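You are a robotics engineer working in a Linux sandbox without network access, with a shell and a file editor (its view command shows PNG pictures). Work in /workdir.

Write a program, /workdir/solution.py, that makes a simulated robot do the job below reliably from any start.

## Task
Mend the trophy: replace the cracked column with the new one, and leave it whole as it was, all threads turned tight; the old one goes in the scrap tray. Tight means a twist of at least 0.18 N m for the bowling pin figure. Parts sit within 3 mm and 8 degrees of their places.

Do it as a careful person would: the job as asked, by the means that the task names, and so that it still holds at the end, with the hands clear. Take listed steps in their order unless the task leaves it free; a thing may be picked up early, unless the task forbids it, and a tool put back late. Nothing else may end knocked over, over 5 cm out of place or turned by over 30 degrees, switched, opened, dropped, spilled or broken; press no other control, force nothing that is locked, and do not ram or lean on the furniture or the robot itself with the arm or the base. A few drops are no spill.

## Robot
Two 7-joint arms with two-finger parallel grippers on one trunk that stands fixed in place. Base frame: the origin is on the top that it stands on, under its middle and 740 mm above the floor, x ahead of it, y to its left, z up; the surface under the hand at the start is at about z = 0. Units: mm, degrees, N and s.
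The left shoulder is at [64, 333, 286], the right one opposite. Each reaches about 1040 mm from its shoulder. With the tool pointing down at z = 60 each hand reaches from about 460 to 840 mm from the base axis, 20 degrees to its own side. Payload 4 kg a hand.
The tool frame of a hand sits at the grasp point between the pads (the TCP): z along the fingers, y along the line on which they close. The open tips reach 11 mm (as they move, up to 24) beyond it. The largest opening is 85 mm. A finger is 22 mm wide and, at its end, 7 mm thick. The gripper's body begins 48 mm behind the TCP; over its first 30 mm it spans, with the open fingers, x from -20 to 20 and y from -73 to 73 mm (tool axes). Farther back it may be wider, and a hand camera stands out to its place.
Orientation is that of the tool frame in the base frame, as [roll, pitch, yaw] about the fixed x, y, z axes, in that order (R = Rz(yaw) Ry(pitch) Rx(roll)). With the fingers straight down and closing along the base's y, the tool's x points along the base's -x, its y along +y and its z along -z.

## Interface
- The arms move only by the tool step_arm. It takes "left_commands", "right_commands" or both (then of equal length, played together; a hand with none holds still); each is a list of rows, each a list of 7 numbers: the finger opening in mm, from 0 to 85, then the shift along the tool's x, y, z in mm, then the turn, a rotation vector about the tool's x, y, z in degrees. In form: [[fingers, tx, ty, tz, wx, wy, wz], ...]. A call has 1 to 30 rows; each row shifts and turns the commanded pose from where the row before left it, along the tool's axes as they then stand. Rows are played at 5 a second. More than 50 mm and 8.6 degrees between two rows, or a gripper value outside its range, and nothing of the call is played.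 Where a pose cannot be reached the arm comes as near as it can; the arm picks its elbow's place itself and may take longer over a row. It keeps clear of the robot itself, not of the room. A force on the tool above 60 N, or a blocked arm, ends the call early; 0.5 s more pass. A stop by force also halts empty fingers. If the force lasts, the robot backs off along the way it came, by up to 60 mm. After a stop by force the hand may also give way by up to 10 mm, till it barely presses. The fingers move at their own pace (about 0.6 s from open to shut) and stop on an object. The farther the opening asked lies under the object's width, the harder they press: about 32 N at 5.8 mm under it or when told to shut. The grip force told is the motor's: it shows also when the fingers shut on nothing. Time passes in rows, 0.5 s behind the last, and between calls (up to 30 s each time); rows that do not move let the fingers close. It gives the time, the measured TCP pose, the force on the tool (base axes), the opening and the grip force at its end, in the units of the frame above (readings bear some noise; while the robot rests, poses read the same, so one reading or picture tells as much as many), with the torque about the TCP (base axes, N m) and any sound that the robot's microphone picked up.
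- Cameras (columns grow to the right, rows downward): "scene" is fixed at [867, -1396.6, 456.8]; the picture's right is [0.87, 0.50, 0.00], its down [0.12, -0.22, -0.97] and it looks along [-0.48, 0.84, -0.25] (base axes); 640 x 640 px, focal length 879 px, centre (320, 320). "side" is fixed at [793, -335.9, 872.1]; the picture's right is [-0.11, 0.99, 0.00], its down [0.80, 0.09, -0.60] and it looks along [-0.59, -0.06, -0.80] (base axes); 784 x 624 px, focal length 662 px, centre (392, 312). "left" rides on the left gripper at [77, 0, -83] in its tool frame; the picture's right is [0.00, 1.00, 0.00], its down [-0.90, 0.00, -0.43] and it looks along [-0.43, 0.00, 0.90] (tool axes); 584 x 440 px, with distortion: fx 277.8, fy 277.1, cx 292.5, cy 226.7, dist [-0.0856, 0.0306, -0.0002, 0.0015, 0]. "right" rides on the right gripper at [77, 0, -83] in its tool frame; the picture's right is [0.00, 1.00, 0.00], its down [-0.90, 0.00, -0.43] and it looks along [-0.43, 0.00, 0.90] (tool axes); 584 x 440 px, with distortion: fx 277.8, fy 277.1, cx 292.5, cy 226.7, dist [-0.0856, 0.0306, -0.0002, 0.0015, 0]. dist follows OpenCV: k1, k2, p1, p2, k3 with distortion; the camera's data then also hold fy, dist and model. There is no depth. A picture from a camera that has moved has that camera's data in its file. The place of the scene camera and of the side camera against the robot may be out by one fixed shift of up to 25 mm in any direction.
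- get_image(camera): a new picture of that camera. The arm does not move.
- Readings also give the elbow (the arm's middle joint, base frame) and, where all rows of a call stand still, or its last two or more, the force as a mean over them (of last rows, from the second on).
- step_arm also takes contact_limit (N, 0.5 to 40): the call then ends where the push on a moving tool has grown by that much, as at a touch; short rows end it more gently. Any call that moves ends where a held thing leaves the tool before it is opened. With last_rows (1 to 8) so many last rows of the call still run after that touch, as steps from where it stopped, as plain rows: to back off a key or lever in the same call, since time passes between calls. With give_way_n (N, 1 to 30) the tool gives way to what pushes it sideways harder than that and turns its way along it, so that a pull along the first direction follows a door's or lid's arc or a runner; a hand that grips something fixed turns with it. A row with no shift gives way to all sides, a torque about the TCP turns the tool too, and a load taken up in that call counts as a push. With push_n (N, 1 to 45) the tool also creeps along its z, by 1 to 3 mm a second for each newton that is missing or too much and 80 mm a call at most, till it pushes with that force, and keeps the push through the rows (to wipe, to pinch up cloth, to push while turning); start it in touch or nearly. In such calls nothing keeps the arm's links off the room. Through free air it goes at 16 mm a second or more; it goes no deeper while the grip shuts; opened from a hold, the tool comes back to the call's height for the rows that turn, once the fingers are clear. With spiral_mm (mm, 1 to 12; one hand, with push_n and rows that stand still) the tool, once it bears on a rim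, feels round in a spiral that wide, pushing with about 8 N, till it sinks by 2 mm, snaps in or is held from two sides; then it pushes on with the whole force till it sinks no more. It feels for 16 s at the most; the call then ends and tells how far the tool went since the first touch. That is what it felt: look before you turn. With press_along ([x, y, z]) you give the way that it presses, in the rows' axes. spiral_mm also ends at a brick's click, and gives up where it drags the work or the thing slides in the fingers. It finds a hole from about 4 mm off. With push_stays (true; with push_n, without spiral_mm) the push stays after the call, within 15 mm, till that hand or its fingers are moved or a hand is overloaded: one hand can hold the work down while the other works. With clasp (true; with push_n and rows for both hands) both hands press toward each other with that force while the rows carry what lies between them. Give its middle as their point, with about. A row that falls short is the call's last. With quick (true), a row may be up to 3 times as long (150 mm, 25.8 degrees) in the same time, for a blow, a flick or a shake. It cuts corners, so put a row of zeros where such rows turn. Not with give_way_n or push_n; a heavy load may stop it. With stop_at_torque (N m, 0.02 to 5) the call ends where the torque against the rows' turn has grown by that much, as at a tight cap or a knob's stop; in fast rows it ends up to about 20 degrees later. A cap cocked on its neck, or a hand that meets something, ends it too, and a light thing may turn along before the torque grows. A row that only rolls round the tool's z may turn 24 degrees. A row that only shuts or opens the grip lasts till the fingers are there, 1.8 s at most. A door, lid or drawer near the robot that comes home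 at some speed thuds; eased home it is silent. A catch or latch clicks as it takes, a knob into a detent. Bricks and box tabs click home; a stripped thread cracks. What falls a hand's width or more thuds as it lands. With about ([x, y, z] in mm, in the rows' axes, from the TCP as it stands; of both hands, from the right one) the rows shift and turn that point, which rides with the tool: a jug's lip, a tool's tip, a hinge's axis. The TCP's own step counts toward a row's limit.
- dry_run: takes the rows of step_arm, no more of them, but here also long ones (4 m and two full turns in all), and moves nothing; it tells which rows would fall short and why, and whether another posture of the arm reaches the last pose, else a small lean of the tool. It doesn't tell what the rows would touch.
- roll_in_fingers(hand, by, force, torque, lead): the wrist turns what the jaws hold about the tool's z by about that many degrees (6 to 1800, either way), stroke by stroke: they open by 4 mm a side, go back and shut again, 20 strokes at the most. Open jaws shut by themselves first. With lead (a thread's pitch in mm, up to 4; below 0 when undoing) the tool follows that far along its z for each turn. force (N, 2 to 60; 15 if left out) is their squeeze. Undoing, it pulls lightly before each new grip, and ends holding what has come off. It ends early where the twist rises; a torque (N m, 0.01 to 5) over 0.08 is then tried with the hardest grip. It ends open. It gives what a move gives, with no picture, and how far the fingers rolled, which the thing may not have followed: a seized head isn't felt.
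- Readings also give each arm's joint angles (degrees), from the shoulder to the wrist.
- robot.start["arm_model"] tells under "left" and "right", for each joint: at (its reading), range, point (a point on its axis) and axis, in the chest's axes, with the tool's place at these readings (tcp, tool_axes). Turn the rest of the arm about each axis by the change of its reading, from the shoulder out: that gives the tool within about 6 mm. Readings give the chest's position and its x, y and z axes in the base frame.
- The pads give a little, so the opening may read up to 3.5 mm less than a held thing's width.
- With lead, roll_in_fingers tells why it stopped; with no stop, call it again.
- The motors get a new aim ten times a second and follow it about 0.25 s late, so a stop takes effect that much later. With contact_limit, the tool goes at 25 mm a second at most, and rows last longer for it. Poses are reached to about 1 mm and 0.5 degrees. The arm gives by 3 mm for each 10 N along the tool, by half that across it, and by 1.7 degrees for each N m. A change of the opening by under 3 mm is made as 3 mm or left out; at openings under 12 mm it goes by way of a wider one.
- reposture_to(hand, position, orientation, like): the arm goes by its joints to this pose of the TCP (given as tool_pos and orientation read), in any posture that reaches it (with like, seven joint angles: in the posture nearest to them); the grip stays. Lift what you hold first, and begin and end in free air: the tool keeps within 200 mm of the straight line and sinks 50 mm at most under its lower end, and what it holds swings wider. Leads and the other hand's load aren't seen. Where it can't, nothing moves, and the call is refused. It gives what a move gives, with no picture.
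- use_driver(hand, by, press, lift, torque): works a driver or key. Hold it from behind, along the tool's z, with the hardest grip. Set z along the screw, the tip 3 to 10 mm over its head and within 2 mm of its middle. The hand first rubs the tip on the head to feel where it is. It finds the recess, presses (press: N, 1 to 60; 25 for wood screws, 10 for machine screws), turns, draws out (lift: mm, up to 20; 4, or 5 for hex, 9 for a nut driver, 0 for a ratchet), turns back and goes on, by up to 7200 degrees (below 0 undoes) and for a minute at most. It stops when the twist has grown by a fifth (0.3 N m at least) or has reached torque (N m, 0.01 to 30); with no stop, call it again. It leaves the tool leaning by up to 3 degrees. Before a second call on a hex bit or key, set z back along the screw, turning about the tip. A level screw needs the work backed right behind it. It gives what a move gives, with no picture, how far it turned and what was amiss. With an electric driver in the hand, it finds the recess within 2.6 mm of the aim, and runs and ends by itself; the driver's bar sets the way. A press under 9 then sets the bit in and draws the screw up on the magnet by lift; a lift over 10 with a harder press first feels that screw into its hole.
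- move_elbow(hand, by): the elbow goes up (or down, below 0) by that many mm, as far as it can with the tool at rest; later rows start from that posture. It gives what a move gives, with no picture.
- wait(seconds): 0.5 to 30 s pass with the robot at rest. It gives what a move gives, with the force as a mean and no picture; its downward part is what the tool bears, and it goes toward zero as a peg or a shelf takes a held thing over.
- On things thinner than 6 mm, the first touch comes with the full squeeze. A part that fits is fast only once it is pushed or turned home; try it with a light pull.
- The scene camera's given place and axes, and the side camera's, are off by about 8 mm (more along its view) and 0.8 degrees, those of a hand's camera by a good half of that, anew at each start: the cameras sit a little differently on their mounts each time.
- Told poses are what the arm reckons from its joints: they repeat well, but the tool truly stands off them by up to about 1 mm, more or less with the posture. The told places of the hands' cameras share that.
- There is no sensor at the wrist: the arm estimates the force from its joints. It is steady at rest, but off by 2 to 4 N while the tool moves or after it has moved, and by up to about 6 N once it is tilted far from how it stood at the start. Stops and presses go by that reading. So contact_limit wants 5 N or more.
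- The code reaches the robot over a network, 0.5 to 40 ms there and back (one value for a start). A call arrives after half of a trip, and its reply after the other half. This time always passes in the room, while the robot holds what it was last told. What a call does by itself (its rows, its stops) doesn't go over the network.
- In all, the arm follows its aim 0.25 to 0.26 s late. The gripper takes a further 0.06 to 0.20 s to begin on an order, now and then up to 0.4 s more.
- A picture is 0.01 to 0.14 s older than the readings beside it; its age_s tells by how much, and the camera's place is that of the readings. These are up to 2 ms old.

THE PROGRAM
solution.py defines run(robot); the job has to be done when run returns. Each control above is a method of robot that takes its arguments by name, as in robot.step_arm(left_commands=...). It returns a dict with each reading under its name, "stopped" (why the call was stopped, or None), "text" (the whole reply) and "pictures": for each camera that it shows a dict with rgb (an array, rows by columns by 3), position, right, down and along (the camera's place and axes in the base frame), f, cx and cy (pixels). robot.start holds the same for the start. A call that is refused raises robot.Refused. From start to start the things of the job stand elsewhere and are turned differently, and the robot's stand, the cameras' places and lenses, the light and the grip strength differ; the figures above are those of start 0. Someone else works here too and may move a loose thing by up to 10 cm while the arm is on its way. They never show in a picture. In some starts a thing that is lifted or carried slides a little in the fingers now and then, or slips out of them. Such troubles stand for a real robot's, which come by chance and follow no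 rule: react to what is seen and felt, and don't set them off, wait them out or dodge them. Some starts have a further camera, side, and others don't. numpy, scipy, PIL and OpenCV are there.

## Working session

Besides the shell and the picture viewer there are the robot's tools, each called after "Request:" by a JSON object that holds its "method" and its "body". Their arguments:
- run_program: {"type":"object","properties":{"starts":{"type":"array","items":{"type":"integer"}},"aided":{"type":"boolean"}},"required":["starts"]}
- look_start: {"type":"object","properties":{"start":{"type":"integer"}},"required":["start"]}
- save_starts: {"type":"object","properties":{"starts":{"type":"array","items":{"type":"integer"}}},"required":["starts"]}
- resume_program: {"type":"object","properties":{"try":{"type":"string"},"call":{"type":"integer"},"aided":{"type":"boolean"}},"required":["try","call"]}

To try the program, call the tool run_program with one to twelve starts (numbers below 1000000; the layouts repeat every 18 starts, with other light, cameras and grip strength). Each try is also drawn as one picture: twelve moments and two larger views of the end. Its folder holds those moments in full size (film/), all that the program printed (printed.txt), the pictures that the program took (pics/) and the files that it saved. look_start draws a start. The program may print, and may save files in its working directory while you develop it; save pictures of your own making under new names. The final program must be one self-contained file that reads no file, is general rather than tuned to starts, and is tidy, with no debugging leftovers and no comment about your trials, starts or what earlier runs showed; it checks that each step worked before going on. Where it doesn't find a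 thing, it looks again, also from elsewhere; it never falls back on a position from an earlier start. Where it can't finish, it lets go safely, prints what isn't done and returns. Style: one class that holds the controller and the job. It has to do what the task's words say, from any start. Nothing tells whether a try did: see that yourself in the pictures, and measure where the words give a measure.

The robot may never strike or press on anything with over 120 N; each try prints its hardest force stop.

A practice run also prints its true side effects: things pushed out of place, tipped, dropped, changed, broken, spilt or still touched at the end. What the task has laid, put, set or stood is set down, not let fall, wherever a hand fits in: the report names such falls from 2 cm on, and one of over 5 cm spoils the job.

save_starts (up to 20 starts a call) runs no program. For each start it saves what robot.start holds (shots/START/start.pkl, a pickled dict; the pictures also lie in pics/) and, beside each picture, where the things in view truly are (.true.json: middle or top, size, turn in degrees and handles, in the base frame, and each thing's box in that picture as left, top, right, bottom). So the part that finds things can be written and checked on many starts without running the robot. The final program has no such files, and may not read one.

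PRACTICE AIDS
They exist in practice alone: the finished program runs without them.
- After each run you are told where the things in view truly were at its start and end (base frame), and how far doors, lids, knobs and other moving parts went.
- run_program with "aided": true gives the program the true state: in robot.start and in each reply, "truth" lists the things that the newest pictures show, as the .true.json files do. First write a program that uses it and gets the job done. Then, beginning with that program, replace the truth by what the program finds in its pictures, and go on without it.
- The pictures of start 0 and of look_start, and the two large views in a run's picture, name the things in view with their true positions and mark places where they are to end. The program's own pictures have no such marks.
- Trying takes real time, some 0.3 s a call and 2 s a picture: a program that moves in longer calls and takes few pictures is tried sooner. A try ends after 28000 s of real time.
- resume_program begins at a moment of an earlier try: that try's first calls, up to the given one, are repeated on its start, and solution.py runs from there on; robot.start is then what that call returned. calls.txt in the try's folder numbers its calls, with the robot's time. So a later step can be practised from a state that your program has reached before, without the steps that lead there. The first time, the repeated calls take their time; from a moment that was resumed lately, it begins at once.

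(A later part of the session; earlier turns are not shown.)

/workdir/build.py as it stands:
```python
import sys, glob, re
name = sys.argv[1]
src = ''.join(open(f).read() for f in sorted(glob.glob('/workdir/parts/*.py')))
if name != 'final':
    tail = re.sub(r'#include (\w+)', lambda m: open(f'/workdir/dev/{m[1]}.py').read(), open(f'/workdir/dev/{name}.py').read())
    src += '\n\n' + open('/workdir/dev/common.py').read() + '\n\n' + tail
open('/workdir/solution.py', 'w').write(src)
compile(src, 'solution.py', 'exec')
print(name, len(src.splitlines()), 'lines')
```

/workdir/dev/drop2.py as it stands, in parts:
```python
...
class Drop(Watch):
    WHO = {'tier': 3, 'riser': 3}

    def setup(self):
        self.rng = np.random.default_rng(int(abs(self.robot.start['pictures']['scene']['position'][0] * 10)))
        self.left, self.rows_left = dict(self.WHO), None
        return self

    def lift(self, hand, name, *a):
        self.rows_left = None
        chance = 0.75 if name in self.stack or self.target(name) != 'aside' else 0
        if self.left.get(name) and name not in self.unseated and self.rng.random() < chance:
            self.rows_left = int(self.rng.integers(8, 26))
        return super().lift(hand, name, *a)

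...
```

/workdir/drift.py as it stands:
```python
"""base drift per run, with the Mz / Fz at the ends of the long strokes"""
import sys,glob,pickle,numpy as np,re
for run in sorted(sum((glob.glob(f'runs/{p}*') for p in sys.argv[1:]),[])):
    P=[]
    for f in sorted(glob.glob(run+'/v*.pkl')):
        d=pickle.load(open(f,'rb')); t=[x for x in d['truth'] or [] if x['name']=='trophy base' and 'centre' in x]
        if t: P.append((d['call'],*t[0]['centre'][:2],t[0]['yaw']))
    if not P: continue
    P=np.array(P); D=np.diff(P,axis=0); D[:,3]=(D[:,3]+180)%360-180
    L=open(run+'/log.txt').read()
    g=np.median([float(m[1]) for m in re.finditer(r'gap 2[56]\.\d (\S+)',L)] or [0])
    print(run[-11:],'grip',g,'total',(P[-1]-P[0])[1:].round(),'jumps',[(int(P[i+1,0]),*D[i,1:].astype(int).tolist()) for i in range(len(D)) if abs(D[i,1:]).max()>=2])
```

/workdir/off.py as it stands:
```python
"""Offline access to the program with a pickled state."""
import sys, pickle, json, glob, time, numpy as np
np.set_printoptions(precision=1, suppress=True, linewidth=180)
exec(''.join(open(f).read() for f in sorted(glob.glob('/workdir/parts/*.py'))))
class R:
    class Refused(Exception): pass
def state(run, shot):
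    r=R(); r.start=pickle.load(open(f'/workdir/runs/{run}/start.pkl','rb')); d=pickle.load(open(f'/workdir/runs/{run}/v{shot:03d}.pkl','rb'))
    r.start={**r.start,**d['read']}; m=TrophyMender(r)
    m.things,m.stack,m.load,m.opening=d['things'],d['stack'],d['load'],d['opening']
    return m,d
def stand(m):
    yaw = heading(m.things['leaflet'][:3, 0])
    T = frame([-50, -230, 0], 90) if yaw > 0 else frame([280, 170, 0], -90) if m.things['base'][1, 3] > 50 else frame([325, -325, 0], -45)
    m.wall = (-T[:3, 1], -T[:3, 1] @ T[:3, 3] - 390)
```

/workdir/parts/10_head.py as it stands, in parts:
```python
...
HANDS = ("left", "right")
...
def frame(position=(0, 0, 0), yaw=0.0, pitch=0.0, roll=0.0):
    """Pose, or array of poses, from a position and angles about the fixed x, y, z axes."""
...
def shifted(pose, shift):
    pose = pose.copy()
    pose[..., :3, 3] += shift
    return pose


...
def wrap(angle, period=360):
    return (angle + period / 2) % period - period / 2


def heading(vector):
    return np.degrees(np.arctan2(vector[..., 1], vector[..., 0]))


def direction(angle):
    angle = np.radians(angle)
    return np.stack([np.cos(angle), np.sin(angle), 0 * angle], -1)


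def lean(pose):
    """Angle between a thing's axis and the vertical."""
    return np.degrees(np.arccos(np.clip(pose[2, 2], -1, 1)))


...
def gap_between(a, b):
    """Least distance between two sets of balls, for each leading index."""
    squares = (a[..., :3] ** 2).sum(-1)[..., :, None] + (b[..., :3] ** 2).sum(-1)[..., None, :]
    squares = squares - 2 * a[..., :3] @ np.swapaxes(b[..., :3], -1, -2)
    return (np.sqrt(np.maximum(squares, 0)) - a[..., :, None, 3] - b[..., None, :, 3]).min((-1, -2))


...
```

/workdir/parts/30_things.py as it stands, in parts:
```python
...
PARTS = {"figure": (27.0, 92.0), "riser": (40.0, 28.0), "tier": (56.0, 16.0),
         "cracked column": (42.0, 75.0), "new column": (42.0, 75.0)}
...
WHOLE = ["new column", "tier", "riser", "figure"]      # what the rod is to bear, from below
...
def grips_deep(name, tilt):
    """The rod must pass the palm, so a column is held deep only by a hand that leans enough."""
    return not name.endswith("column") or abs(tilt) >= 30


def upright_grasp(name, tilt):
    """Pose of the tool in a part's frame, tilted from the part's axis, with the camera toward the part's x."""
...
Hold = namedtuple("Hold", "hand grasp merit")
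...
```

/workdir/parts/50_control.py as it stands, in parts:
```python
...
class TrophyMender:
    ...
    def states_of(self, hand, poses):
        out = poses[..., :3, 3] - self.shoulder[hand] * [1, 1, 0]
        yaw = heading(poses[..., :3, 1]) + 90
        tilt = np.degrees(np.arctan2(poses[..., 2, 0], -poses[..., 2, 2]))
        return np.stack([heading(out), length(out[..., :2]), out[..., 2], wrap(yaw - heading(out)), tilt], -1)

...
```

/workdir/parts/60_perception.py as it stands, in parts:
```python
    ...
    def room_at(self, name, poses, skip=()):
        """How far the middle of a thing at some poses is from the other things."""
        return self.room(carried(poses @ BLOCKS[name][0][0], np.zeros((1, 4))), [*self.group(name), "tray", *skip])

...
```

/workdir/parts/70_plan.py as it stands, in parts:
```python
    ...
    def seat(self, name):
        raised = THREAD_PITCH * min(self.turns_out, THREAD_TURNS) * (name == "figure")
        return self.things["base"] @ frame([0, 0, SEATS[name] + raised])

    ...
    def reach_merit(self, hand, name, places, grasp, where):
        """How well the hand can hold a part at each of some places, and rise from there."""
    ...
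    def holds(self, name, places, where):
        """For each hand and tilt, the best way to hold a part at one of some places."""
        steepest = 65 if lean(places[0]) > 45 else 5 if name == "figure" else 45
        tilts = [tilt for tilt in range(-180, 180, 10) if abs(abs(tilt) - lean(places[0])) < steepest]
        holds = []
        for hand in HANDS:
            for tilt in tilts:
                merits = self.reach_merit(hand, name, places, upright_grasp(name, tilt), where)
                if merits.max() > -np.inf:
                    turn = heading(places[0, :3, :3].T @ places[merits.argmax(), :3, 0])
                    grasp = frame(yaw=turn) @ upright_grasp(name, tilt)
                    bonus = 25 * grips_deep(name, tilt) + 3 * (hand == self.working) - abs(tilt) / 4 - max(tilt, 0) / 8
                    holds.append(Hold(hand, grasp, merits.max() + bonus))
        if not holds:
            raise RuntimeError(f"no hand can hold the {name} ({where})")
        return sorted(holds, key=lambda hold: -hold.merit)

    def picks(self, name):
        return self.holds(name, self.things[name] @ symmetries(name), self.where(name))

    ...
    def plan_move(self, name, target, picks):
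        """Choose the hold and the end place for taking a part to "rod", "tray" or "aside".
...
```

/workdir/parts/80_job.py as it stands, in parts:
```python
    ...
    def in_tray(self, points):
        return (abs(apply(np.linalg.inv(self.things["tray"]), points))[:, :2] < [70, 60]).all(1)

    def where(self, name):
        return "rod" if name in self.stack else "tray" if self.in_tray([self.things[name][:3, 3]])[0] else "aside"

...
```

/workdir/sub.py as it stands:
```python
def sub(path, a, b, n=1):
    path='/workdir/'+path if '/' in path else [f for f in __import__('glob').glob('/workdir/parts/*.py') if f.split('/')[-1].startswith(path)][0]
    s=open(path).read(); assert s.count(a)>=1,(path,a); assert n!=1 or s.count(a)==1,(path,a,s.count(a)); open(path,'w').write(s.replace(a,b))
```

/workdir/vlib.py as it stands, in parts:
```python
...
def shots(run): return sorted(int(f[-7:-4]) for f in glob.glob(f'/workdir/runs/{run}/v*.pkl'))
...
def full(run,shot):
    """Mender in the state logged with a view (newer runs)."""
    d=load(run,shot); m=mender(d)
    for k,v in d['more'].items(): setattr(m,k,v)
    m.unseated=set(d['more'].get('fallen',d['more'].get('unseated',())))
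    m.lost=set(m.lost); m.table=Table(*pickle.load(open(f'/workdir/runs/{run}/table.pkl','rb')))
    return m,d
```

Request:
{"method": "run_program", "body": {"starts": [100,101,102,103,104,105,106,107,108,109,110,111]}}

```text
start 100: the program ran to its end; ended at 699 s after 381 calls; force stops 0; side effects: none; picture: runs/023_start100/film.png
truly, at the start (base frame, mm): trophy base middle [235.0, -156.0, 86.0], turned -87.0 degrees; column ring middle [235.0, -156.0, 38.0], turned -87.0 degrees; column middle [295.0, -409.0, 38.0], turned -94.0 degrees; marble tier middle [235.0, -156.0, 125.0], turned -87.0 degrees; trophy riser middle [235.0, -156.0, 147.0], turned -87.0 degrees; bowling pin figure middle [235.0, -156.0, 207.0], turned -87.0 degrees; cracked column middle [235.0, -156.0, 79.0], turned -87.0 degrees; scrap tray top [396.0, -509.0, 4.0], turned -45.0 degrees; trophy leaflet middle [451.0, -49.0, 133.0], turned -48.0 degrees; scrap tray middle [396.0, -509.0, 18.0], turned -45.0 degrees
truly, at the end (base frame, mm): trophy base middle [235.0, -156.0, 86.0], turned -87.0 degrees; column ring middle [236.0, -157.0, 38.0], turned -87.0 degrees; column middle [236.0, -156.0, 79.0], turned -93.0 degrees; marble tier middle [236.0, -156.0, 125.0], turned -87.0 degrees; trophy riser middle [236.0, -156.0, 147.0], turned -87.0 degrees; bowling pin figure middle [235.0, -156.0, 207.0], turned -42.0 degrees; cracked column middle [397.0, -509.0, 42.0], turned -165.0 degrees; scrap tray top [396.0, -509.0, 4.0], turned -45.0 degrees; trophy leaflet middle [451.0, -49.0, 133.0], turned -48.0 degrees; scrap tray middle [396.0, -509.0, 18.0], turned -45.0 degrees
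The trophy is mended.

start 101: the program ran to its end; ended at 707 s after 394 calls; force stops 0; side effects: none; picture: runs/023_start101/film.png
truly, at the start (base frame, mm): trophy base middle [211.0, -182.0, 86.0], turned -88.0 degrees; column ring middle [211.0, -182.0, 38.0], turned -88.0 degrees; column middle [2.0, -149.0, 38.0], turned -93.0 degrees; marble tier middle [211.0, -182.0, 125.0], turned -88.0 degrees; trophy riser middle [211.0, -182.0, 147.0], turned -88.0 degrees; bowling pin figure middle [211.0, -182.0, 207.0], turned -88.0 degrees; cracked column middle [211.0, -182.0, 79.0], turned -88.0 degrees; scrap tray top [325.0, -438.0, 4.0], turned -45.0 degrees; trophy leaflet middle [258.0, 81.0, 133.0], turned -41.0 degrees; scrap tray middle [325.0, -438.0, 18.0], turned -45.0 degrees
truly, at the end (base frame, mm): trophy base middle [211.0, -183.0, 86.0], turned -88.0 degrees; column ring middle [210.0, -183.0, 38.0], turned -88.0 degrees; column middle [211.0, -183.0, 79.0], turned -89.0 degrees; marble tier middle [211.0, -183.0, 125.0], turned -88.0 degrees; trophy riser middle [211.0, -183.0, 147.0], turned -88.0 degrees; bowling pin figure middle [211.0, -183.0, 207.0], turned -50.0 degrees; cracked column middle [326.0, -439.0, 42.0], turned -150.0 degrees; scrap tray top [325.0, -438.0, 4.0], turned -45.0 degrees; scrap tray middle [325.0, -438.0, 18.0], turned -45.0 degrees; trophy leaflet middle [258.0, 81.0, 133.0], turned -41.0 degrees
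Trying again: the left hand touched something on its way down to the tier.
Trying again: the tier has been moved.
The trophy is mended.

start 102: the program ran to its end; ended at 649 s after 352 calls; force stops 0; side effects: none; picture: runs/023_start102/film.png
truly, at the start (base frame, mm): trophy base middle [226.0, -362.0, 86.0], turned 57.0 degrees; column ring middle [226.0, -362.0, 38.0], turned 57.0 degrees; column middle [128.0, -246.0, 38.0], turned -18.0 degrees; marble tier middle [226.0, -362.0, 125.0], turned 57.0 degrees; trophy riser middle [226.0, -362.0, 147.0], turned 57.0 degrees; bowling pin figure middle [226.0, -362.0, 207.0], turned 57.0 degrees; cracked column middle [226.0, -362.0, 79.0], turned 57.0 degrees; scrap tray top [180.0, 40.0, 4.0], turned 90.0 degrees; scrap tray middle [180.0, 40.0, 18.0], turned 90.0 degrees
truly, at the end (base frame, mm): trophy base middle [227.0, -364.0, 86.0], turned 57.0 degrees; column ring middle [227.0, -365.0, 38.0], turned 57.0 degrees; column middle [227.0, -364.0, 79.0], turned -53.0 degrees; marble tier middle [227.0, -365.0, 125.0], turned 57.0 degrees; trophy riser middle [227.0, -364.0, 147.0], turned 57.0 degrees; bowling pin figure middle [227.0, -364.0, 207.0], turned 8.0 degrees; cracked column middle [180.0, 41.0, 42.0], turned 150.0 degrees; scrap tray top [180.0, 40.0, 4.0], turned 90.0 degrees
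The trophy is mended.

start 103: the program ran to its end; ended at 720 s after 397 calls; force stops 0; side effects: none; picture: runs/023_start103/film.png
truly, at the start (base frame, mm): trophy base middle [205.0, 183.0, 86.0], turned -99.0 degrees; column ring middle [205.0, 183.0, 38.0], turned -99.0 degrees; column middle [-4.0, 135.0, 38.0], turned -157.0 degrees; marble tier middle [205.0, 183.0, 125.0], turned -99.0 degrees; trophy riser middle [205.0, 183.0, 147.0], turned -99.0 degrees; bowling pin figure middle [205.0, 183.0, 207.0], turned -99.0 degrees; cracked column middle [205.0, 183.0, 79.0], turned -99.0 degrees; scrap tray top [159.0, -44.0, 4.0], turned -59.0 degrees; trophy leaflet middle [449.0, 217.0, 133.0], turned -109.0 degrees; scrap tray middle [159.0, -44.0, 18.0], turned -59.0 degrees
truly, at the end (base frame, mm): trophy base middle [208.0, 173.0, 86.0], turned -106.0 degrees; column ring middle [208.0, 173.0, 38.0], turned -106.0 degrees; column middle [209.0, 174.0, 79.0], turned -7.0 degrees; marble tier middle [209.0, 173.0, 125.0], turned -106.0 degrees; trophy riser middle [208.0, 173.0, 147.0], turned -106.0 degrees; bowling pin figure middle [208.0, 173.0, 207.0], turned -78.0 degrees; cracked column middle [160.0, -46.0, 42.0], turned -119.0 degrees; scrap tray top [159.0, -44.0, 4.0], turned -59.0 degrees; trophy leaflet middle [449.0, 217.0, 133.0], turned -109.0 degrees
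The trophy is mended.

start 104: the program ran to its end; ended at 742 s after 400 calls; force stops 0; side effects: none; picture: runs/023_start104/film.png
truly, at the start (base frame, mm): trophy base middle [265.0, -462.0, 86.0], turned -69.0 degrees; column ring middle [265.0, -462.0, 38.0], turned -69.0 degrees; column middle [380.0, -361.0, 38.0], turned 60.0 degrees; marble tier middle [265.0, -462.0, 125.0], turned -69.0 degrees; trophy riser middle [265.0, -462.0, 147.0], turned -69.0 degrees; bowling pin figure middle [265.0, -462.0, 207.0], turned -69.0 degrees; cracked column middle [265.0, -462.0, 79.0], turned -69.0 degrees; scrap tray top [467.0, -580.0, 4.0], turned -45.0 degrees; trophy leaflet middle [453.0, -172.0, 133.0], turned -59.0 degrees; scrap tray middle [467.0, -580.0, 18.0], turned -45.0 degrees
truly, at the end (base frame, mm): trophy base middle [266.0, -461.0, 86.0], turned -67.0 degrees; column ring middle [265.0, -461.0, 38.0], turned -67.0 degrees; column middle [265.0, -461.0, 79.0], turned 86.0 degrees; marble tier middle [265.0, -462.0, 125.0], turned -69.0 degrees; trophy riser middle [265.0, -461.0, 147.0], turned -67.0 degrees; bowling pin figure middle [266.0, -461.0, 207.0], turned 126.0 degrees; cracked column middle [467.0, -580.0, 42.0], turned -60.0 degrees; scrap tray top [467.0, -580.0, 4.0], turned -45.0 degrees
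Trying again: the tier has slipped out of the right hand.
The trophy is mended.

start 105: the program ran to its end; ended at 691 s after 381 calls; force stops 0; side effects: none; picture: runs/023_start105/film.png
truly, at the start (base frame, mm): trophy base middle [288.0, -286.0, 86.0], turned -83.0 degrees; column ring middle [288.0, -286.0, 38.0], turned -83.0 degrees; column middle [347.0, -554.0, 38.0], turned -150.0 degrees; marble tier middle [288.0, -286.0, 125.0], turned -83.0 degrees; trophy riser middle [288.0, -286.0, 147.0], turned -83.0 degrees; bowling pin figure middle [288.0, -286.0, 207.0], turned -83.0 degrees; cracked column middle [288.0, -286.0, 79.0], turned -83.0 degrees; scrap tray top [439.0, -406.0, 4.0], turned -39.0 degrees; trophy leaflet middle [455.0, -88.0, 133.0], turned -60.0 degrees; scrap tray middle [439.0, -406.0, 18.0], turned -39.0 degrees
truly, at the end (base frame, mm): trophy base middle [288.0, -287.0, 86.0], turned -83.0 degrees; column ring middle [288.0, -287.0, 38.0], turned -83.0 degrees; column middle [287.0, -287.0, 79.0], turned -149.0 degrees; marble tier middle [289.0, -287.0, 125.0], turned -83.0 degrees; trophy riser middle [288.0, -287.0, 147.0], turned -83.0 degrees; bowling pin figure middle [288.0, -287.0, 207.0], turned -113.0 degrees; cracked column middle [441.0, -407.0, 42.0], turned -100.0 degrees; scrap tray top [439.0, -406.0, 4.0], turned -39.0 degrees; trophy leaflet middle [455.0, -88.0, 133.0], turned -60.0 degrees; scrap tray middle [439.0, -406.0, 18.0], turned -39.0 degrees
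The trophy is mended.

start 106: the program ran to its end; ended at 632 s after 348 calls; force stops 0; side effects: none; picture: runs/023_start106/film.png
truly, at the start (base frame, mm): trophy base middle [204.0, 207.0, 86.0], turned -151.0 degrees; column ring middle [204.0, 207.0, 38.0], turned -151.0 degrees; column middle [61.0, 119.0, 38.0], turned -150.0 degrees; marble tier middle [204.0, 207.0, 125.0], turned -151.0 degrees; trophy riser middle [204.0, 207.0, 147.0], turned -151.0 degrees; bowling pin figure middle [204.0, 207.0, 207.0], turned -151.0 degrees; cracked column middle [204.0, 207.0, 79.0], turned -151.0 degrees; scrap tray top [70.0, -140.0, 4.0], turned -90.0 degrees; trophy leaflet middle [454.0, 209.0, 133.0], turned -79.0 degrees; scrap tray middle [70.0, -140.0, 18.0], turned -90.0 degrees
truly, at the end (base frame, mm): trophy base middle [208.0, 206.0, 86.0], turned -149.0 degrees; column ring middle [208.0, 207.0, 38.0], turned -149.0 degrees; column middle [207.0, 206.0, 79.0], turned -115.0 degrees; marble tier middle [209.0, 206.0, 125.0], turned -149.0 degrees; trophy riser middle [209.0, 206.0, 147.0], turned -149.0 degrees; bowling pin figure middle [208.0, 206.0, 207.0], turned -108.0 degrees; cracked column middle [71.0, -142.0, 42.0], turned -150.0 degrees; scrap tray top [70.0, -140.0, 4.0], turned -90.0 degrees; trophy leaflet middle [454.0, 209.0, 133.0], turned -79.0 degrees
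The trophy is mended.

start 107: the program ran to its end; ended at 685 s after 388 calls; force stops 0; side effects: none; picture: runs/023_start107/film.png
truly, at the start (base frame, mm): trophy base middle [151.0, 142.0, 86.0], turned -65.0 degrees; column ring middle [151.0, 142.0, 38.0], turned -65.0 degrees; column middle [239.0, 3.0, 38.0], turned -124.0 degrees; marble tier middle [151.0, 142.0, 125.0], turned -65.0 degrees; trophy riser middle [151.0, 142.0, 147.0], turned -65.0 degrees; bowling pin figure middle [151.0, 142.0, 207.0], turned -65.0 degrees; cracked column middle [151.0, 142.0, 79.0], turned -65.0 degrees; scrap tray top [169.0, -138.0, 4.0], turned -69.0 degrees; trophy leaflet middle [467.0, 252.0, 133.0], turned -85.0 degrees
truly, at the end (base frame, mm): trophy base middle [151.0, 142.0, 86.0], turned -65.0 degrees; column ring middle [151.0, 142.0, 38.0], turned -65.0 degrees; column middle [151.0, 142.0, 79.0], turned -102.0 degrees; marble tier middle [152.0, 141.0, 125.0], turned -65.0 degrees; trophy riser middle [152.0, 142.0, 147.0], turned -65.0 degrees; bowling pin figure middle [151.0, 142.0, 207.0], turned -8.0 degrees; cracked column middle [169.0, -140.0, 42.0], turned -69.0 degrees; scrap tray top [169.0, -138.0, 4.0], turned -69.0 degrees; scrap tray middle [169.0, -138.0, 18.0], turned -69.0 degrees
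The trophy is mended.

start 108: the program ran to its end; ended at 737 s after 388 calls; force stops 0; side effects: none; picture: runs/023_start108/film.png
truly, at the start (base frame, mm): trophy base middle [203.0, -285.0, 86.0], turned -81.0 degrees; column ring middle [203.0, -285.0, 38.0], turned -81.0 degrees; column middle [397.0, -311.0, 38.0], turned -107.0 degrees; marble tier middle [203.0, -285.0, 125.0], turned -81.0 degrees; trophy riser middle [203.0, -285.0, 147.0], turned -81.0 degrees; bowling pin figure middle [203.0, -285.0, 207.0], turned -81.0 degrees; cracked column middle [203.0, -285.0, 79.0], turned -81.0 degrees; scrap tray top [467.0, -580.0, 4.0], turned -45.0 degrees; trophy leaflet middle [434.0, -50.0, 133.0], turned -35.0 degrees; scrap tray middle [467.0, -580.0, 18.0], turned -45.0 degrees
truly, at the end (base frame, mm): trophy base middle [204.0, -284.0, 86.0], turned -82.0 degrees; column ring middle [204.0, -285.0, 38.0], turned -82.0 degrees; column middle [203.0, -285.0, 79.0], turned -101.0 degrees; marble tier middle [205.0, -285.0, 125.0], turned -172.0 degrees; trophy riser middle [205.0, -285.0, 147.0], turned -82.0 degrees; bowling pin figure middle [204.0, -284.0, 207.0], turned -96.0 degrees; cracked column middle [468.0, -581.0, 42.0], turned -134.0 degrees; scrap tray top [467.0, -580.0, 4.0], turned -45.0 degrees
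Trying again: the tier has been moved.
The trophy is mended.

start 109: the program ran to its end; ended at 777 s after 390 calls; force stops 0; side effects: none; picture: runs/023_start109/film.png
truly, at the start (base frame, mm): trophy base middle [199.0, -241.0, 86.0], turned -59.0 degrees; column ring middle [199.0, -241.0, 38.0], turned -59.0 degrees; column middle [293.0, -404.0, 38.0], turned 107.0 degrees; marble tier middle [199.0, -241.0, 125.0], turned -59.0 degrees; trophy riser middle [199.0, -241.0, 147.0], turned -59.0 degrees; bowling pin figure middle [199.0, -241.0, 207.0], turned -59.0 degrees; cracked column middle [199.0, -241.0, 79.0], turned -59.0 degrees; scrap tray top [396.0, -509.0, 4.0], turned -45.0 degrees; trophy leaflet middle [430.0, -141.0, 133.0], turned -37.0 degrees; scrap tray middle [396.0, -509.0, 18.0], turned -45.0 degrees
truly, at the end (base frame, mm): trophy base middle [200.0, -241.0, 86.0], turned -59.0 degrees; column ring middle [200.0, -241.0, 38.0], turned -59.0 degrees; column middle [201.0, -242.0, 79.0], turned 135.0 degrees; marble tier middle [201.0, -242.0, 125.0], turned -60.0 degrees; trophy riser middle [201.0, -242.0, 147.0], turned -60.0 degrees; bowling pin figure middle [200.0, -241.0, 207.0], turned -86.0 degrees; cracked column middle [397.0, -509.0, 42.0], turned -120.0 degrees; scrap tray top [396.0, -509.0, 4.0], turned -45.0 degrees; trophy leaflet middle [430.0, -141.0, 133.0], turned -37.0 degrees
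Trying again: the left hand finds no free way.
The trophy is mended.

start 110: the program ran to its end; ended at 636 s after 356 calls; force stops 0; side effects: none; picture: runs/023_start110/film.png
truly, at the start (base frame, mm): trophy base middle [269.0, -378.0, 86.0], turned -69.0 degrees; column ring middle [269.0, -378.0, 38.0], turned -69.0 degrees; column middle [192.0, -273.0, 38.0], turned 84.0 degrees; marble tier middle [269.0, -378.0, 125.0], turned -69.0 degrees; trophy riser middle [269.0, -378.0, 147.0], turned -69.0 degrees; bowling pin figure middle [269.0, -378.0, 207.0], turned -69.0 degrees; cracked column middle [269.0, -378.0, 79.0], turned -69.0 degrees; scrap tray top [415.0, -508.0, 4.0], turned -44.0 degrees; trophy leaflet middle [357.0, -131.0, 133.0], turned -53.0 degrees; scrap tray middle [415.0, -508.0, 18.0], turned -44.0 degrees
truly, at the end (base frame, mm): trophy base middle [270.0, -377.0, 86.0], turned -69.0 degrees; column ring middle [270.0, -377.0, 38.0], turned -69.0 degrees; column middle [270.0, -378.0, 79.0], turned 103.0 degrees; marble tier middle [271.0, -377.0, 125.0], turned -70.0 degrees; trophy riser middle [270.0, -377.0, 147.0], turned -71.0 degrees; bowling pin figure middle [270.0, -377.0, 207.0], turned -64.0 degrees; cracked column middle [416.0, -509.0, 42.0], turned -89.0 degrees; scrap tray top [415.0, -508.0, 4.0], turned -44.0 degrees; trophy leaflet middle [357.0, -131.0, 133.0], turned -53.0 degrees; scrap tray middle [415.0, -508.0, 18.0], turned -44.0 degrees
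The trophy is mended.

start 111: the program ran to its end; ended at 682 s after 357 calls; force stops 0; side effects: none; picture: runs/023_start111/film.png
truly, at the start (base frame, mm): trophy base middle [163.0, -233.0, 86.0], turned -70.0 degrees; column ring middle [163.0, -233.0, 38.0], turned -70.0 degrees; column middle [253.0, -390.0, 38.0], turned -173.0 degrees; marble tier middle [163.0, -233.0, 125.0], turned -70.0 degrees; trophy riser middle [163.0, -233.0, 147.0], turned -70.0 degrees; bowling pin figure middle [163.0, -233.0, 207.0], turned -70.0 degrees; cracked column middle [163.0, -233.0, 79.0], turned -70.0 degrees; scrap tray top [396.0, -509.0, 4.0], turned -45.0 degrees; trophy leaflet middle [345.0, -13.0, 133.0], turned -28.0 degrees; scrap tray middle [396.0, -509.0, 18.0], turned -45.0 degrees
truly, at the end (base frame, mm): trophy base middle [162.0, -232.0, 86.0], turned -70.0 degrees; column ring middle [161.0, -232.0, 38.0], turned -70.0 degrees; column middle [161.0, -233.0, 79.0], turned -155.0 degrees; marble tier middle [161.0, -234.0, 125.0], turned -69.0 degrees; trophy riser middle [161.0, -233.0, 147.0], turned -71.0 degrees; bowling pin figure middle [162.0, -232.0, 207.0], turned -123.0 degrees; cracked column middle [397.0, -510.0, 42.0], turned -150.0 degrees; scrap tray top [396.0, -509.0, 4.0], turned -45.0 degrees; trophy leaflet middle [345.0, -13.0, 133.0], turned -28.0 degrees
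Trying again: the right hand touched something on its way down to the tier.
Trying again: the tier has been moved.
The trophy is mended.
```

```bash
cd /workdir; ls runs/023_start103 runs/023_start103/film; ls runs/023_start103/pics | head -5; sed -n '1,12p;48,70p' runs/023_start103/calls.txt | cut -c1-220
```

```text
runs/023_start103:
calls.txt
film
film.png
pics
printed.txt
solution.py

runs/023_start103/film:
00_0s.png
01_50s.png
02_78s.png
03_108s.png
04_137s.png
05_180s.png
06_238s.png
07_295s.png
08_370s.png
09_490s.png
10_606s.png
11_720s.png
000_left.json
000_left.png
000_right.json
000_right.png
000_scene.json
1 0.1 s dry_run
2 2.2 s step_arm
3 2.2 s dry_run
4 5.5 s step_arm
5 5.6 s dry_run
6 6.5 s step_arm
7 6.5 s get_image
8 6.6 s dry_run
9 10.5 s step_arm
10 10.5 s get_image
11 10.6 s dry_run
12 14.3 s step_arm
48 86.1 s step_arm
49 86.1 s get_image
50 88.6 s step_arm
51 90.7 s step_arm
52 91.8 s step_arm
53 92.8 s step_arm
54 92.8 s get_image
55 94.5 s step_arm
56 95.9 s step_arm
57 102.6 s step_arm
58 103.8 s step_arm
59 108.5 s step_arm
60 108.5 s get_image
61 110.1 s step_arm
62 111.2 s step_arm
63 113.3 s step_arm
64 114.2 s step_arm
65 115.3 s step_arm
66 115.3 s get_image
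67 117.1 s step_arm
68 122.5 s step_arm
69 124.0 s step_arm
70 129.1 s step_arm
```

View /workdir/runs/023_start108/film.png

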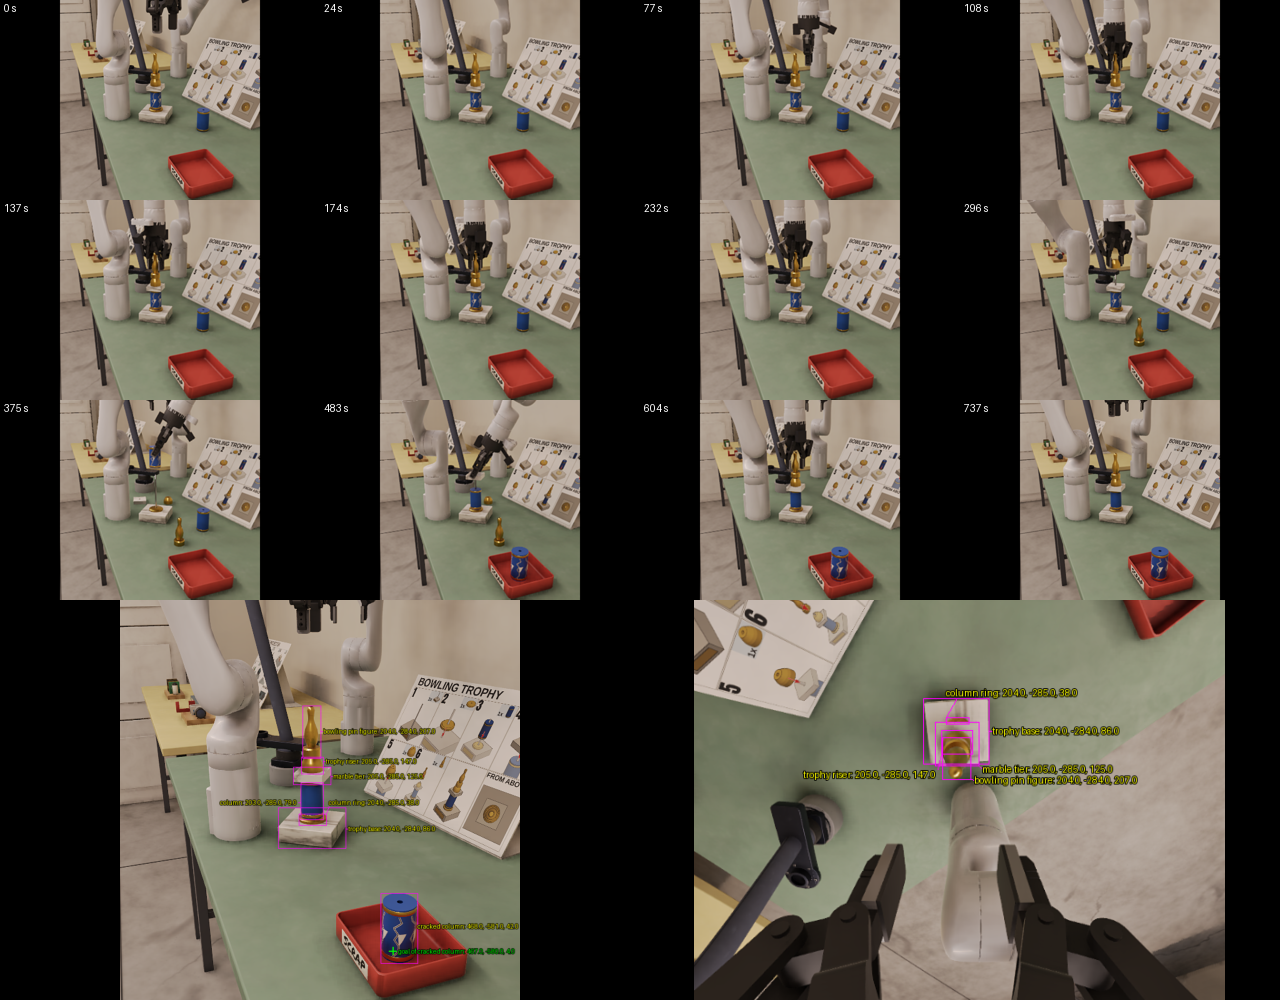

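```bash
cd /workdir && cat tr.py; for r in runs/0{18,19,20,22}*; do if grep -q "has been moved\|is not where" $r/log.txt; then n=$(grep -h "has been moved\|is not where" $r/log.txt | head -1); echo "$r $n"; fi; done; python3 tr.py 022_start73 column | head; python3 tr.py 022_start77 column | head; ls runs/023_start108/pics | wc -l
```

```text
"""python3 tr.py run thing : when the thing's true pose changed"""
import sys,glob,pickle,numpy as np
last=None
for f in sorted(glob.glob(f'runs/{sys.argv[1]}/v*.pkl')):
    d=pickle.load(open(f,'rb')); t=[x for x in d['truth'] or [] if x['name']==sys.argv[2]]
    if not t: continue
    t=t[0]; p=np.r_[(t.get('centre') or t['top'])[:2],t['yaw']]
    if last is None or abs(p-last[0]).max()>1.5: print(f[-8:-4],'call',d['call'],p,d['where'][-4:-1],'| prev seen',last and last[1])
    last=(p,f[-8:-4],d['call'])
runs/018_start47 Trying again: the new column has been moved.
runs/019_start49 Trying again: the new column has been moved.
runs/019_start55 Trying again: the riser has been moved.
runs/020_start60 Trying again: the tier has been moved.
runs/020_start64 Trying again: the riser is not where it was.
runs/020_start65 Trying again: the riser is not where it was.
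runs/020_start66 Trying again: the base has been moved.
runs/020_start67 Trying again: the tray has been moved.
runs/020_start69 Trying again: the base is not where it was.
runs/020_start70 Trying again: the riser has been moved.
runs/022_start73 Trying again: the new column has been moved.
runs/022_start77 Trying again: the new column has been moved.
v001 call 8 [ 293. -404.  107.] ['advance', 'survey', 'look_round'] | prev seen None
v050 call 235 [ 361. -368.  107.] ['check_place', 'look', 'look'] | prev seen v049
v053 call 249 [ 199. -239.  137.] ['put', 'look_at_load', 'look_at_load'] | prev seen v052
v075 call 354 [ 197. -240.  135.] ['check_place', 'look', 'look'] | prev seen v074
v001 call 7 [ 378. -344.  -81.] ['advance', 'survey', 'look_round'] | prev seen None
v044 call 202 [ 344. -281.  -80.] ['check_place', 'look', 'look'] | prev seen v043
v047 call 217 [ 184. -233.   40.] ['put', 'look_at_load', 'look_at_load'] | prev seen v046
v080 call 382 [ 187. -229.   37.] ['check_place', 'look', 'look'] | prev seen v079
168
```

```bash
cd /workdir && python3 drift.py 018 022
```

```text
018_start43 grip 43.9 total [ 0. -1.  0.] jumps []
018_start44 grip 44.7 total [-1. -4.  0.] jumps []
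018_start45 grip 38.8 total [-1. -2. -1.] jumps []
018_start46 grip 40.8 total [ 0. -3.  2.] jumps [(69, -1, -2, 2)]
018_start47 grip 30.8 total [ 0.  0. -1.] jumps []
018_start48 grip 37.8 total [0. 0. 1.] jumps [(271, 0, 0, 2)]
022_start71 grip 28.8 total [ 1. -1.  0.] jumps []
022_start72 grip 24.85 total [ 1.  0. -2.] jumps []
022_start73 grip 29.8 total [-3.  2. -2.] jumps []
022_start74 grip 32.8 total [ 2. -2. -1.] jumps []
022_start75 grip 30.7 total [ 2.  3. -3.] jumps [(307, 1, 2, -2)]
022_start76 grip 43.8 total [ 0.  1. -1.] jumps []
022_start77 grip 30.7 total [ 1.  3. -3.] jumps [(382, 1, 1, -2)]
022_start78 grip 43.8 total [0. 0. 0.] jumps []
022_start79 grip 42.8 total [ 5.  0. -1.] jumps [(54, 0, -2, 1), (60, 2, -1, 3), (310, 1, 2, -2), (350, 0, 2, -2), (386, 1, 0, -2)]
022_start80 grip 35.8 total [1. 0. 0.] jumps []
022_start81 grip 26.8 total [-2. -3. -1.] jumps []
022_start82 grip 42.8 total [-1.  0. -1.] jumps []
```

```bash
cd /workdir && python3 - <<'E'
from sub import sub
sub('70', '''        """For each hand and tilt, the best way to hold a part at one of some places."""''',
 '''        """The ways to hold a part at one of some places; for a round part, the best for each hand and tilt."""''')
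sub('70', '''        for hand in HANDS:
            for tilt in tilts:
                merits = self.reach_merit(hand, name, places, upright_grasp(name, tilt), where)
                if merits.max() > -np.inf:
                    turn = heading(places[0, :3, :3].T @ places[merits.argmax(), :3, 0])
                    grasp = frame(yaw=turn) @ upright_grasp(name, tilt)
                    bonus = 25 * grips_deep(name, tilt) + 3 * (hand == self.working) - abs(tilt) / 4 - max(tilt, 0) / 8
                    holds.append(Hold(hand, grasp, merits.max() + bonus))
''', '''        for hand, tilt in product(HANDS, tilts):
            merits = self.reach_merit(hand, name, places, upright_grasp(name, tilt), where)
            merits += 25 * grips_deep(name, tilt) + 3 * (hand == self.working) - abs(tilt) / 4 - max(tilt, 0) / 8
            for index in np.argsort(-merits)[:4 if name == "tier" else 1]:
                if merits[index] > -np.inf:
                    turn = heading(places[0, :3, :3].T @ places[index, :3, 0])
                    holds.append(Hold(hand, frame(yaw=turn) @ upright_grasp(name, tilt), merits[index]))
''')
E
cat > t23.py <<'E'
from vlib import *
import sys
rng=np.random.default_rng(int(sys.argv[1]))
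runs=sorted(os.path.basename(r) for r in glob.glob('/workdir/runs/022*'))
for run in runs[int(sys.argv[1])::2]:
    for s in shots(run)[10:]:
        m,d=full(run,s)
        if m.stack==['new column'] and not m.load and not m.lost: break
    home=m.things['tier'].copy(); out=[]; t=time.time()
    for k in range(8):
        for _ in range(50):
            p=shifted(home,direction(rng.uniform(0,360))*rng.uniform(50,100))
            if m.room_at('tier',p)>50 and gap_between(np.r_[p[:3,3],30][None],m.fixtures)>10: break
        m.things['tier']=p
        try:
            plan=m.plan_move('tier','rod',m.picks('tier'))
            out.append(f"{plan.hand[0]}{m.states_of(plan.hand,plan.place@plan.grasp)[4]:.0f}{plan.where[0]}{wrap(heading(plan.place[:3,0])-heading(m.things['base'][:3,0])):.0f}")
        except RuntimeError as e: out.append(str(e))
    print(run[-2:],out,round((time.time()-t)/8,1),flush=True)
E
(OMP_NUM_THREADS=1 timeout 550 python3 t23.py 0 > /tmp/a0 2>&1 & OMP_NUM_THREADS=1 timeout 550 python3 t23.py 1 > /tmp/a1 2>&1; wait); cat /tmp/a0 /tmp/a1
```

```text
71 ['l-10r0', 'r0r0', 'r0r0', 'l-10r0', 'l-10r0', 'l-10r0', 'l-10r0', 'l-10r0'] 0.1
73 ['l10r0', 'l0r0', 'l0r0', 'l10r0', 'r-10r0', 'r-20r0', 'r-20r0', 'l10r0'] 0.1
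75 ['r-30r0', 'r-30r0', 'r-20r0', 'l20r0', 'r-40r0', 'r-30r0', 'l-10r0', 'l-10r0'] 0.1
77 ['l-10r0', 'l0r0', 'l-10r0', 'l10r0', 'r-40r-180', 'l-10r0', 'r-40r-180', 'l10r0'] 0.1
79 ['r0r0', 'l-30r0', 'l-20r0', 'l-30r0', 'l-20r0', 'l-20r0', 'l-20r0', 'r10r0'] 0.1
81 ['l-20r0', 'r0r0', 'l-20r0', 'r-10r0', 'r10r0', 'r-10r0', 'r-10r0', 'r-20r0'] 0.1
72 ['l0r0', 'l-10r-90', 'l-20r-90', 'l-10r180', 'l0r0', 'no hand can hold the tier (aside)', 'l-20r-90', 'l-10r0'] 0.1
74 ['r-10r0', 'r-10r0', 'r-10r0', 'r0r0', 'r-10r0', 'r-10r0', 'r-10r0', 'r-10r0'] 0.1
76 ['r-40r0', 'r-20r0', 'r-30r0', 'r-40r0', 'r-40r0', 'r-40r0', 'r-20r0', 'no hand can hold the tier (aside)'] 0.1
78 ['l-10r0', 'l-20r0', 'l-20r0', 'l-20r0', 'l-20r0', 'r-20r0', 'l0r0', 'l-10r0'] 0.1
80 ['r0r0', 'r0r0', 'r0r0', 'l-30r0', 'l-30r0', 'l-30r0', 'l-20r0', 'l-10r0'] 0.1
82 ['r-30r0', 'r-30r0', 'no hand can hold the tier (aside)', 'r-10r0', 'r0r0', 'l0r0', 'r-30r0', 'r-20r0'] 0.1
```

```bash
cd /workdir && cat > t24.py <<'E'
"""plan the three asides, then shift each part as someone might; count 'no hold'"""
from vlib import *
import sys
rng=np.random.default_rng(int(sys.argv[1]))
runs=sorted(os.path.basename(r) for r in glob.glob('/workdir/runs/022*')+glob.glob('/workdir/runs/020_start6[5-9]')+glob.glob('/workdir/runs/020_start70'))
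bad=n=0
for run in runs[int(sys.argv[1])::2]:
    for s in shots(run)[10:]:
        m,d=full(run,s)
        if m.mount and not m.lost: break
    out=[]
    for name in ('figure','riser','tier'):
        plan=m.plan_move(name,'aside',m.picks(name)); m.things[name]=plan.place; m.stack.remove(name); m.working=plan.hand
        out.append(f'{plan.hand[0]}{plan.place[:2,3].astype(int).tolist()}')
    m.stack=[]; m.things['cracked column']=m.things['tray'].copy(); fails=[]
    for name in WHOLE:
        home=m.things[name].copy()
        for k in range(10):
            for _ in range(50):
                p=shifted(home,direction(rng.uniform(0,360))*rng.uniform(50,100))
                if m.room_at(name,p)>PARTS[name][0]/2+20 and gap_between(np.r_[p[:3,3],30][None],m.fixtures)>10 and not m.in_tray(p[None,:3,3])[0]: break
            m.things[name]=p; n+=1
            try: plan=m.plan_move(name,'rod',m.picks(name))
            except RuntimeError as e:
                bad+=1; fails.append(f"{name[:4]}{p[:2,3].astype(int).tolist()} room{m.room_at(name,p):.0f} fix{gap_between(np.r_[p[:3,3],0][None],m.fixtures):.0f}")
        m.things[name]=m.seat(name); m.stack.append(name)
    print(run[-2:],*out,fails,flush=True)
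print(bad,'of',n)
E
(OMP_NUM_THREADS=1 timeout 550 python3 t24.py 0 > /tmp/a0 2>&1 & OMP_NUM_THREADS=1 timeout 550 python3 t24.py 1 > /tmp/a1 2>&1; wait); cat /tmp/a0 /tmp/a1
```

```text
65 l[380, -240] l[220, -320] l[480, -160] ['rise[145, -275] room43 fix56']
67 r[360, -100] r[280, -200] r[500, -80] ['tier[483, -11] room65 fix427', 'tier[487, 4] room64 fix431', 'figu[412, -35] room39 fix361', 'figu[386, -28] room42 fix335']
69 r[160, 0] r[240, -120] r[640, -380] ['figu[106, -14] room178 fix56', 'figu[118, 27] room157 fix70']
71 r[340, -80] r[300, 100] r[300, 200] []
73 l[100, -120] l[-20, -160] l[180, 60] ['figu[100, -23] room126 fix53']
75 l[340, -240] l[0, -160] l[440, -320] []
77 l[20, -160] l[100, -100] l[140, 80] ['figu[56, -211] room78 fix73', 'figu[24, -252] room108 fix41', 'figu[10, -251] room121 fix47']
79 l[240, 20] l[320, 280] l[240, 380] []
81 r[260, 80] r[280, -40] r[260, 200] []
11 of 360
66 r[220, -640] r[120, -480] r[220, -160] []
68 r[600, -460] r[220, -300] r[560, -720] ['tier[502, -653] room69 fix502', 'figu[595, -396] room56 fix494']
70 l[280, 40] l[160, 40] l[220, 380] ['tier[160, 302] room53 fix59']
72 l[180, -120] l[60, -160] r[280, -440] []
74 r[560, -400] r[120, -160] r[540, -640] ['tier[478, -568] room64 fix435', 'figu[521, -329] room48 fix415']
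76 r[160, -620] r[160, -180] r[140, -500] ['figu[175, -541] room148 fix195', 'figu[175, -546] room153 fix199']
78 l[20, -160] l[240, -280] l[-180, 180] ['figu[45, -214] room143 fix72', 'figu[-2, -250] room104 fix56', 'figu[46, -215] room143 fix70', 'figu[45, -237] room149 fix48']
80 l[220, 0] l[340, -40] l[240, -120] ['tier[160, -170] room68 fix143']
82 l[80, -140] l[380, -280] l[160, 0] ['tier[101, -60] room65 fix67', 'figu[93, -228] room93 fix62', 'figu[86, -58] room106 fix53']
15 of 360
```

```bash
cd /workdir && python3 - <<'E'
from sub import sub
s=open('parts/70_plan.py').read()
a=s.index('        steepest = 65 if lean'); b=s.index('    def picks(')
s=s[:a]+'''        holds = []
        for steepest in (65 if lean(places[0]) > 45 else 5 if name == "figure" else 45, 65):
            tilts = [tilt for tilt in range(-180, 180, 10) if abs(abs(tilt) - lean(places[0])) < steepest]
            for hand, tilt in product(HANDS, tilts):
                merits = self.reach_merit(hand, name, places, upright_grasp(name, tilt), where)
                merits += 25 * grips_deep(name, tilt) + 3 * (hand == self.working) - abs(tilt) / 4 - max(tilt, 0) / 8
                for index in np.argsort(-merits)[:4 if name == "tier" else 1]:
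                    if merits[index] > -np.inf:
                        turn = heading(places[0, :3, :3].T @ places[index, :3, 0])
                        holds.append(Hold(hand, frame(yaw=turn) @ upright_grasp(name, tilt), merits[index]))
            if holds:
                return sorted(holds, key=lambda hold: -hold.merit)
        raise RuntimeError(f"no hand can hold the {name} ({where})")

'''+s[b:]
open('parts/70_plan.py','w').write(s)
E
(OMP_NUM_THREADS=1 timeout 550 python3 t24.py 0 > /tmp/a0 2>&1 & OMP_NUM_THREADS=1 timeout 550 python3 t24.py 1 > /tmp/a1 2>&1; wait); cat /tmp/a0 /tmp/a1
python3 - <<'E'
from sub import sub
sub('70','''        cost += np.maximum(105 - room, 0) / 3 + np.maximum(170 - from_edge, 0) / 7''','''        cost += np.maximum(105 - room, 0) / 3 + np.maximum(170 - room, 0) / 10 + np.maximum(170 - from_edge, 0) / 7''')
E
(OMP_NUM_THREADS=1 timeout 250 python3 t24.py 0 > /tmp/a0 2>&1 & OMP_NUM_THREADS=1 timeout 250 python3 t24.py 1 > /tmp/a1 2>&1; wait); cat /tmp/a0 /tmp/a1
```

```text
65 l[380, -240] l[220, -320] l[480, -160] ['rise[145, -275] room43 fix56']
67 r[360, -100] r[280, -200] r[500, -80] ['tier[483, -11] room65 fix427', 'tier[487, 4] room64 fix431']
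69 r[160, 0] r[240, -120] r[640, -380] []
71 r[340, -80] r[300, 100] r[300, 200] []
73 l[100, -120] l[-20, -160] l[180, 60] []
75 l[340, -240] l[0, -160] l[440, -320] []
77 l[20, -160] l[100, -100] l[140, 80] []
79 l[240, 20] l[320, 280] l[240, 380] []
81 r[260, 80] r[280, -40] r[260, 200] []
3 of 360
66 r[220, -640] r[120, -480] r[220, -160] []
68 r[600, -460] r[220, -300] r[560, -720] ['tier[502, -653] room69 fix502']
70 l[280, 40] l[160, 40] l[220, 380] ['tier[160, 302] room53 fix59']
72 l[180, -120] l[60, -160] r[280, -440] []
74 r[560, -400] r[120, -160] r[540, -640] ['tier[478, -568] room64 fix435']
76 r[160, -620] r[160, -180] r[140, -500] []
78 l[20, -160] l[240, -280] l[-180, 180] []
80 l[220, 0] l[340, -40] l[240, -120] ['tier[160, -170] room68 fix143']
82 l[80, -140] l[380, -280] l[160, 0] ['tier[101, -60] room65 fix67']
5 of 360
65 l[380, -240] l[540, -160] l[220, -320] ['tier[282, -347] room77 fix177']
67 l[280, 540] l[240, 360] r[420, -160] []
69 r[700, -380] l[180, -100] l[60, -160] []
71 l[440, -120] l[240, 320] l[180, 500] []
73 l[100, -120] l[-20, -160] l[160, 80] []
75 l[360, -280] l[0, -160] l[500, -340] []
77 l[20, -160] r[300, -460] r[220, -380] []
79 l[220, 0] l[300, 440] l[320, 300] []
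81 r[260, 60] r[400, -120] r[280, -60] []
1 of 360
66 r[220, -660] r[120, -520] r[220, -160] []
68 r[700, -480] r[240, -280] r[580, -740] []
70 l[260, 20] l[240, 540] l[220, 380] ['tier[160, 302] room53 fix59']
72 l[160, -120] l[40, -160] r[300, -460] []
74 r[640, -400] r[580, -680] r[100, -160] []
76 r[160, -660] r[160, -160] r[160, -520] []
78 l[20, -160] l[240, -300] l[-180, 200] []
80 l[220, -20] l[400, -100] l[200, 560] []
82 l[60, -160] l[380, -280] l[160, 0] []
1 of 360
```

```bash
cd /workdir && sed -e "s/WHO = {'tier': 3, 'riser': 3}/WHO = {'riser': 4}/" -e "s/chance = 0.75/chance = 0.9/" dev/drop2.py > dev/drop3.py && python3 build.py drop3 && cp /tmp/final_023.py final_023.txt
```

```text
drop3 1619 lines
```

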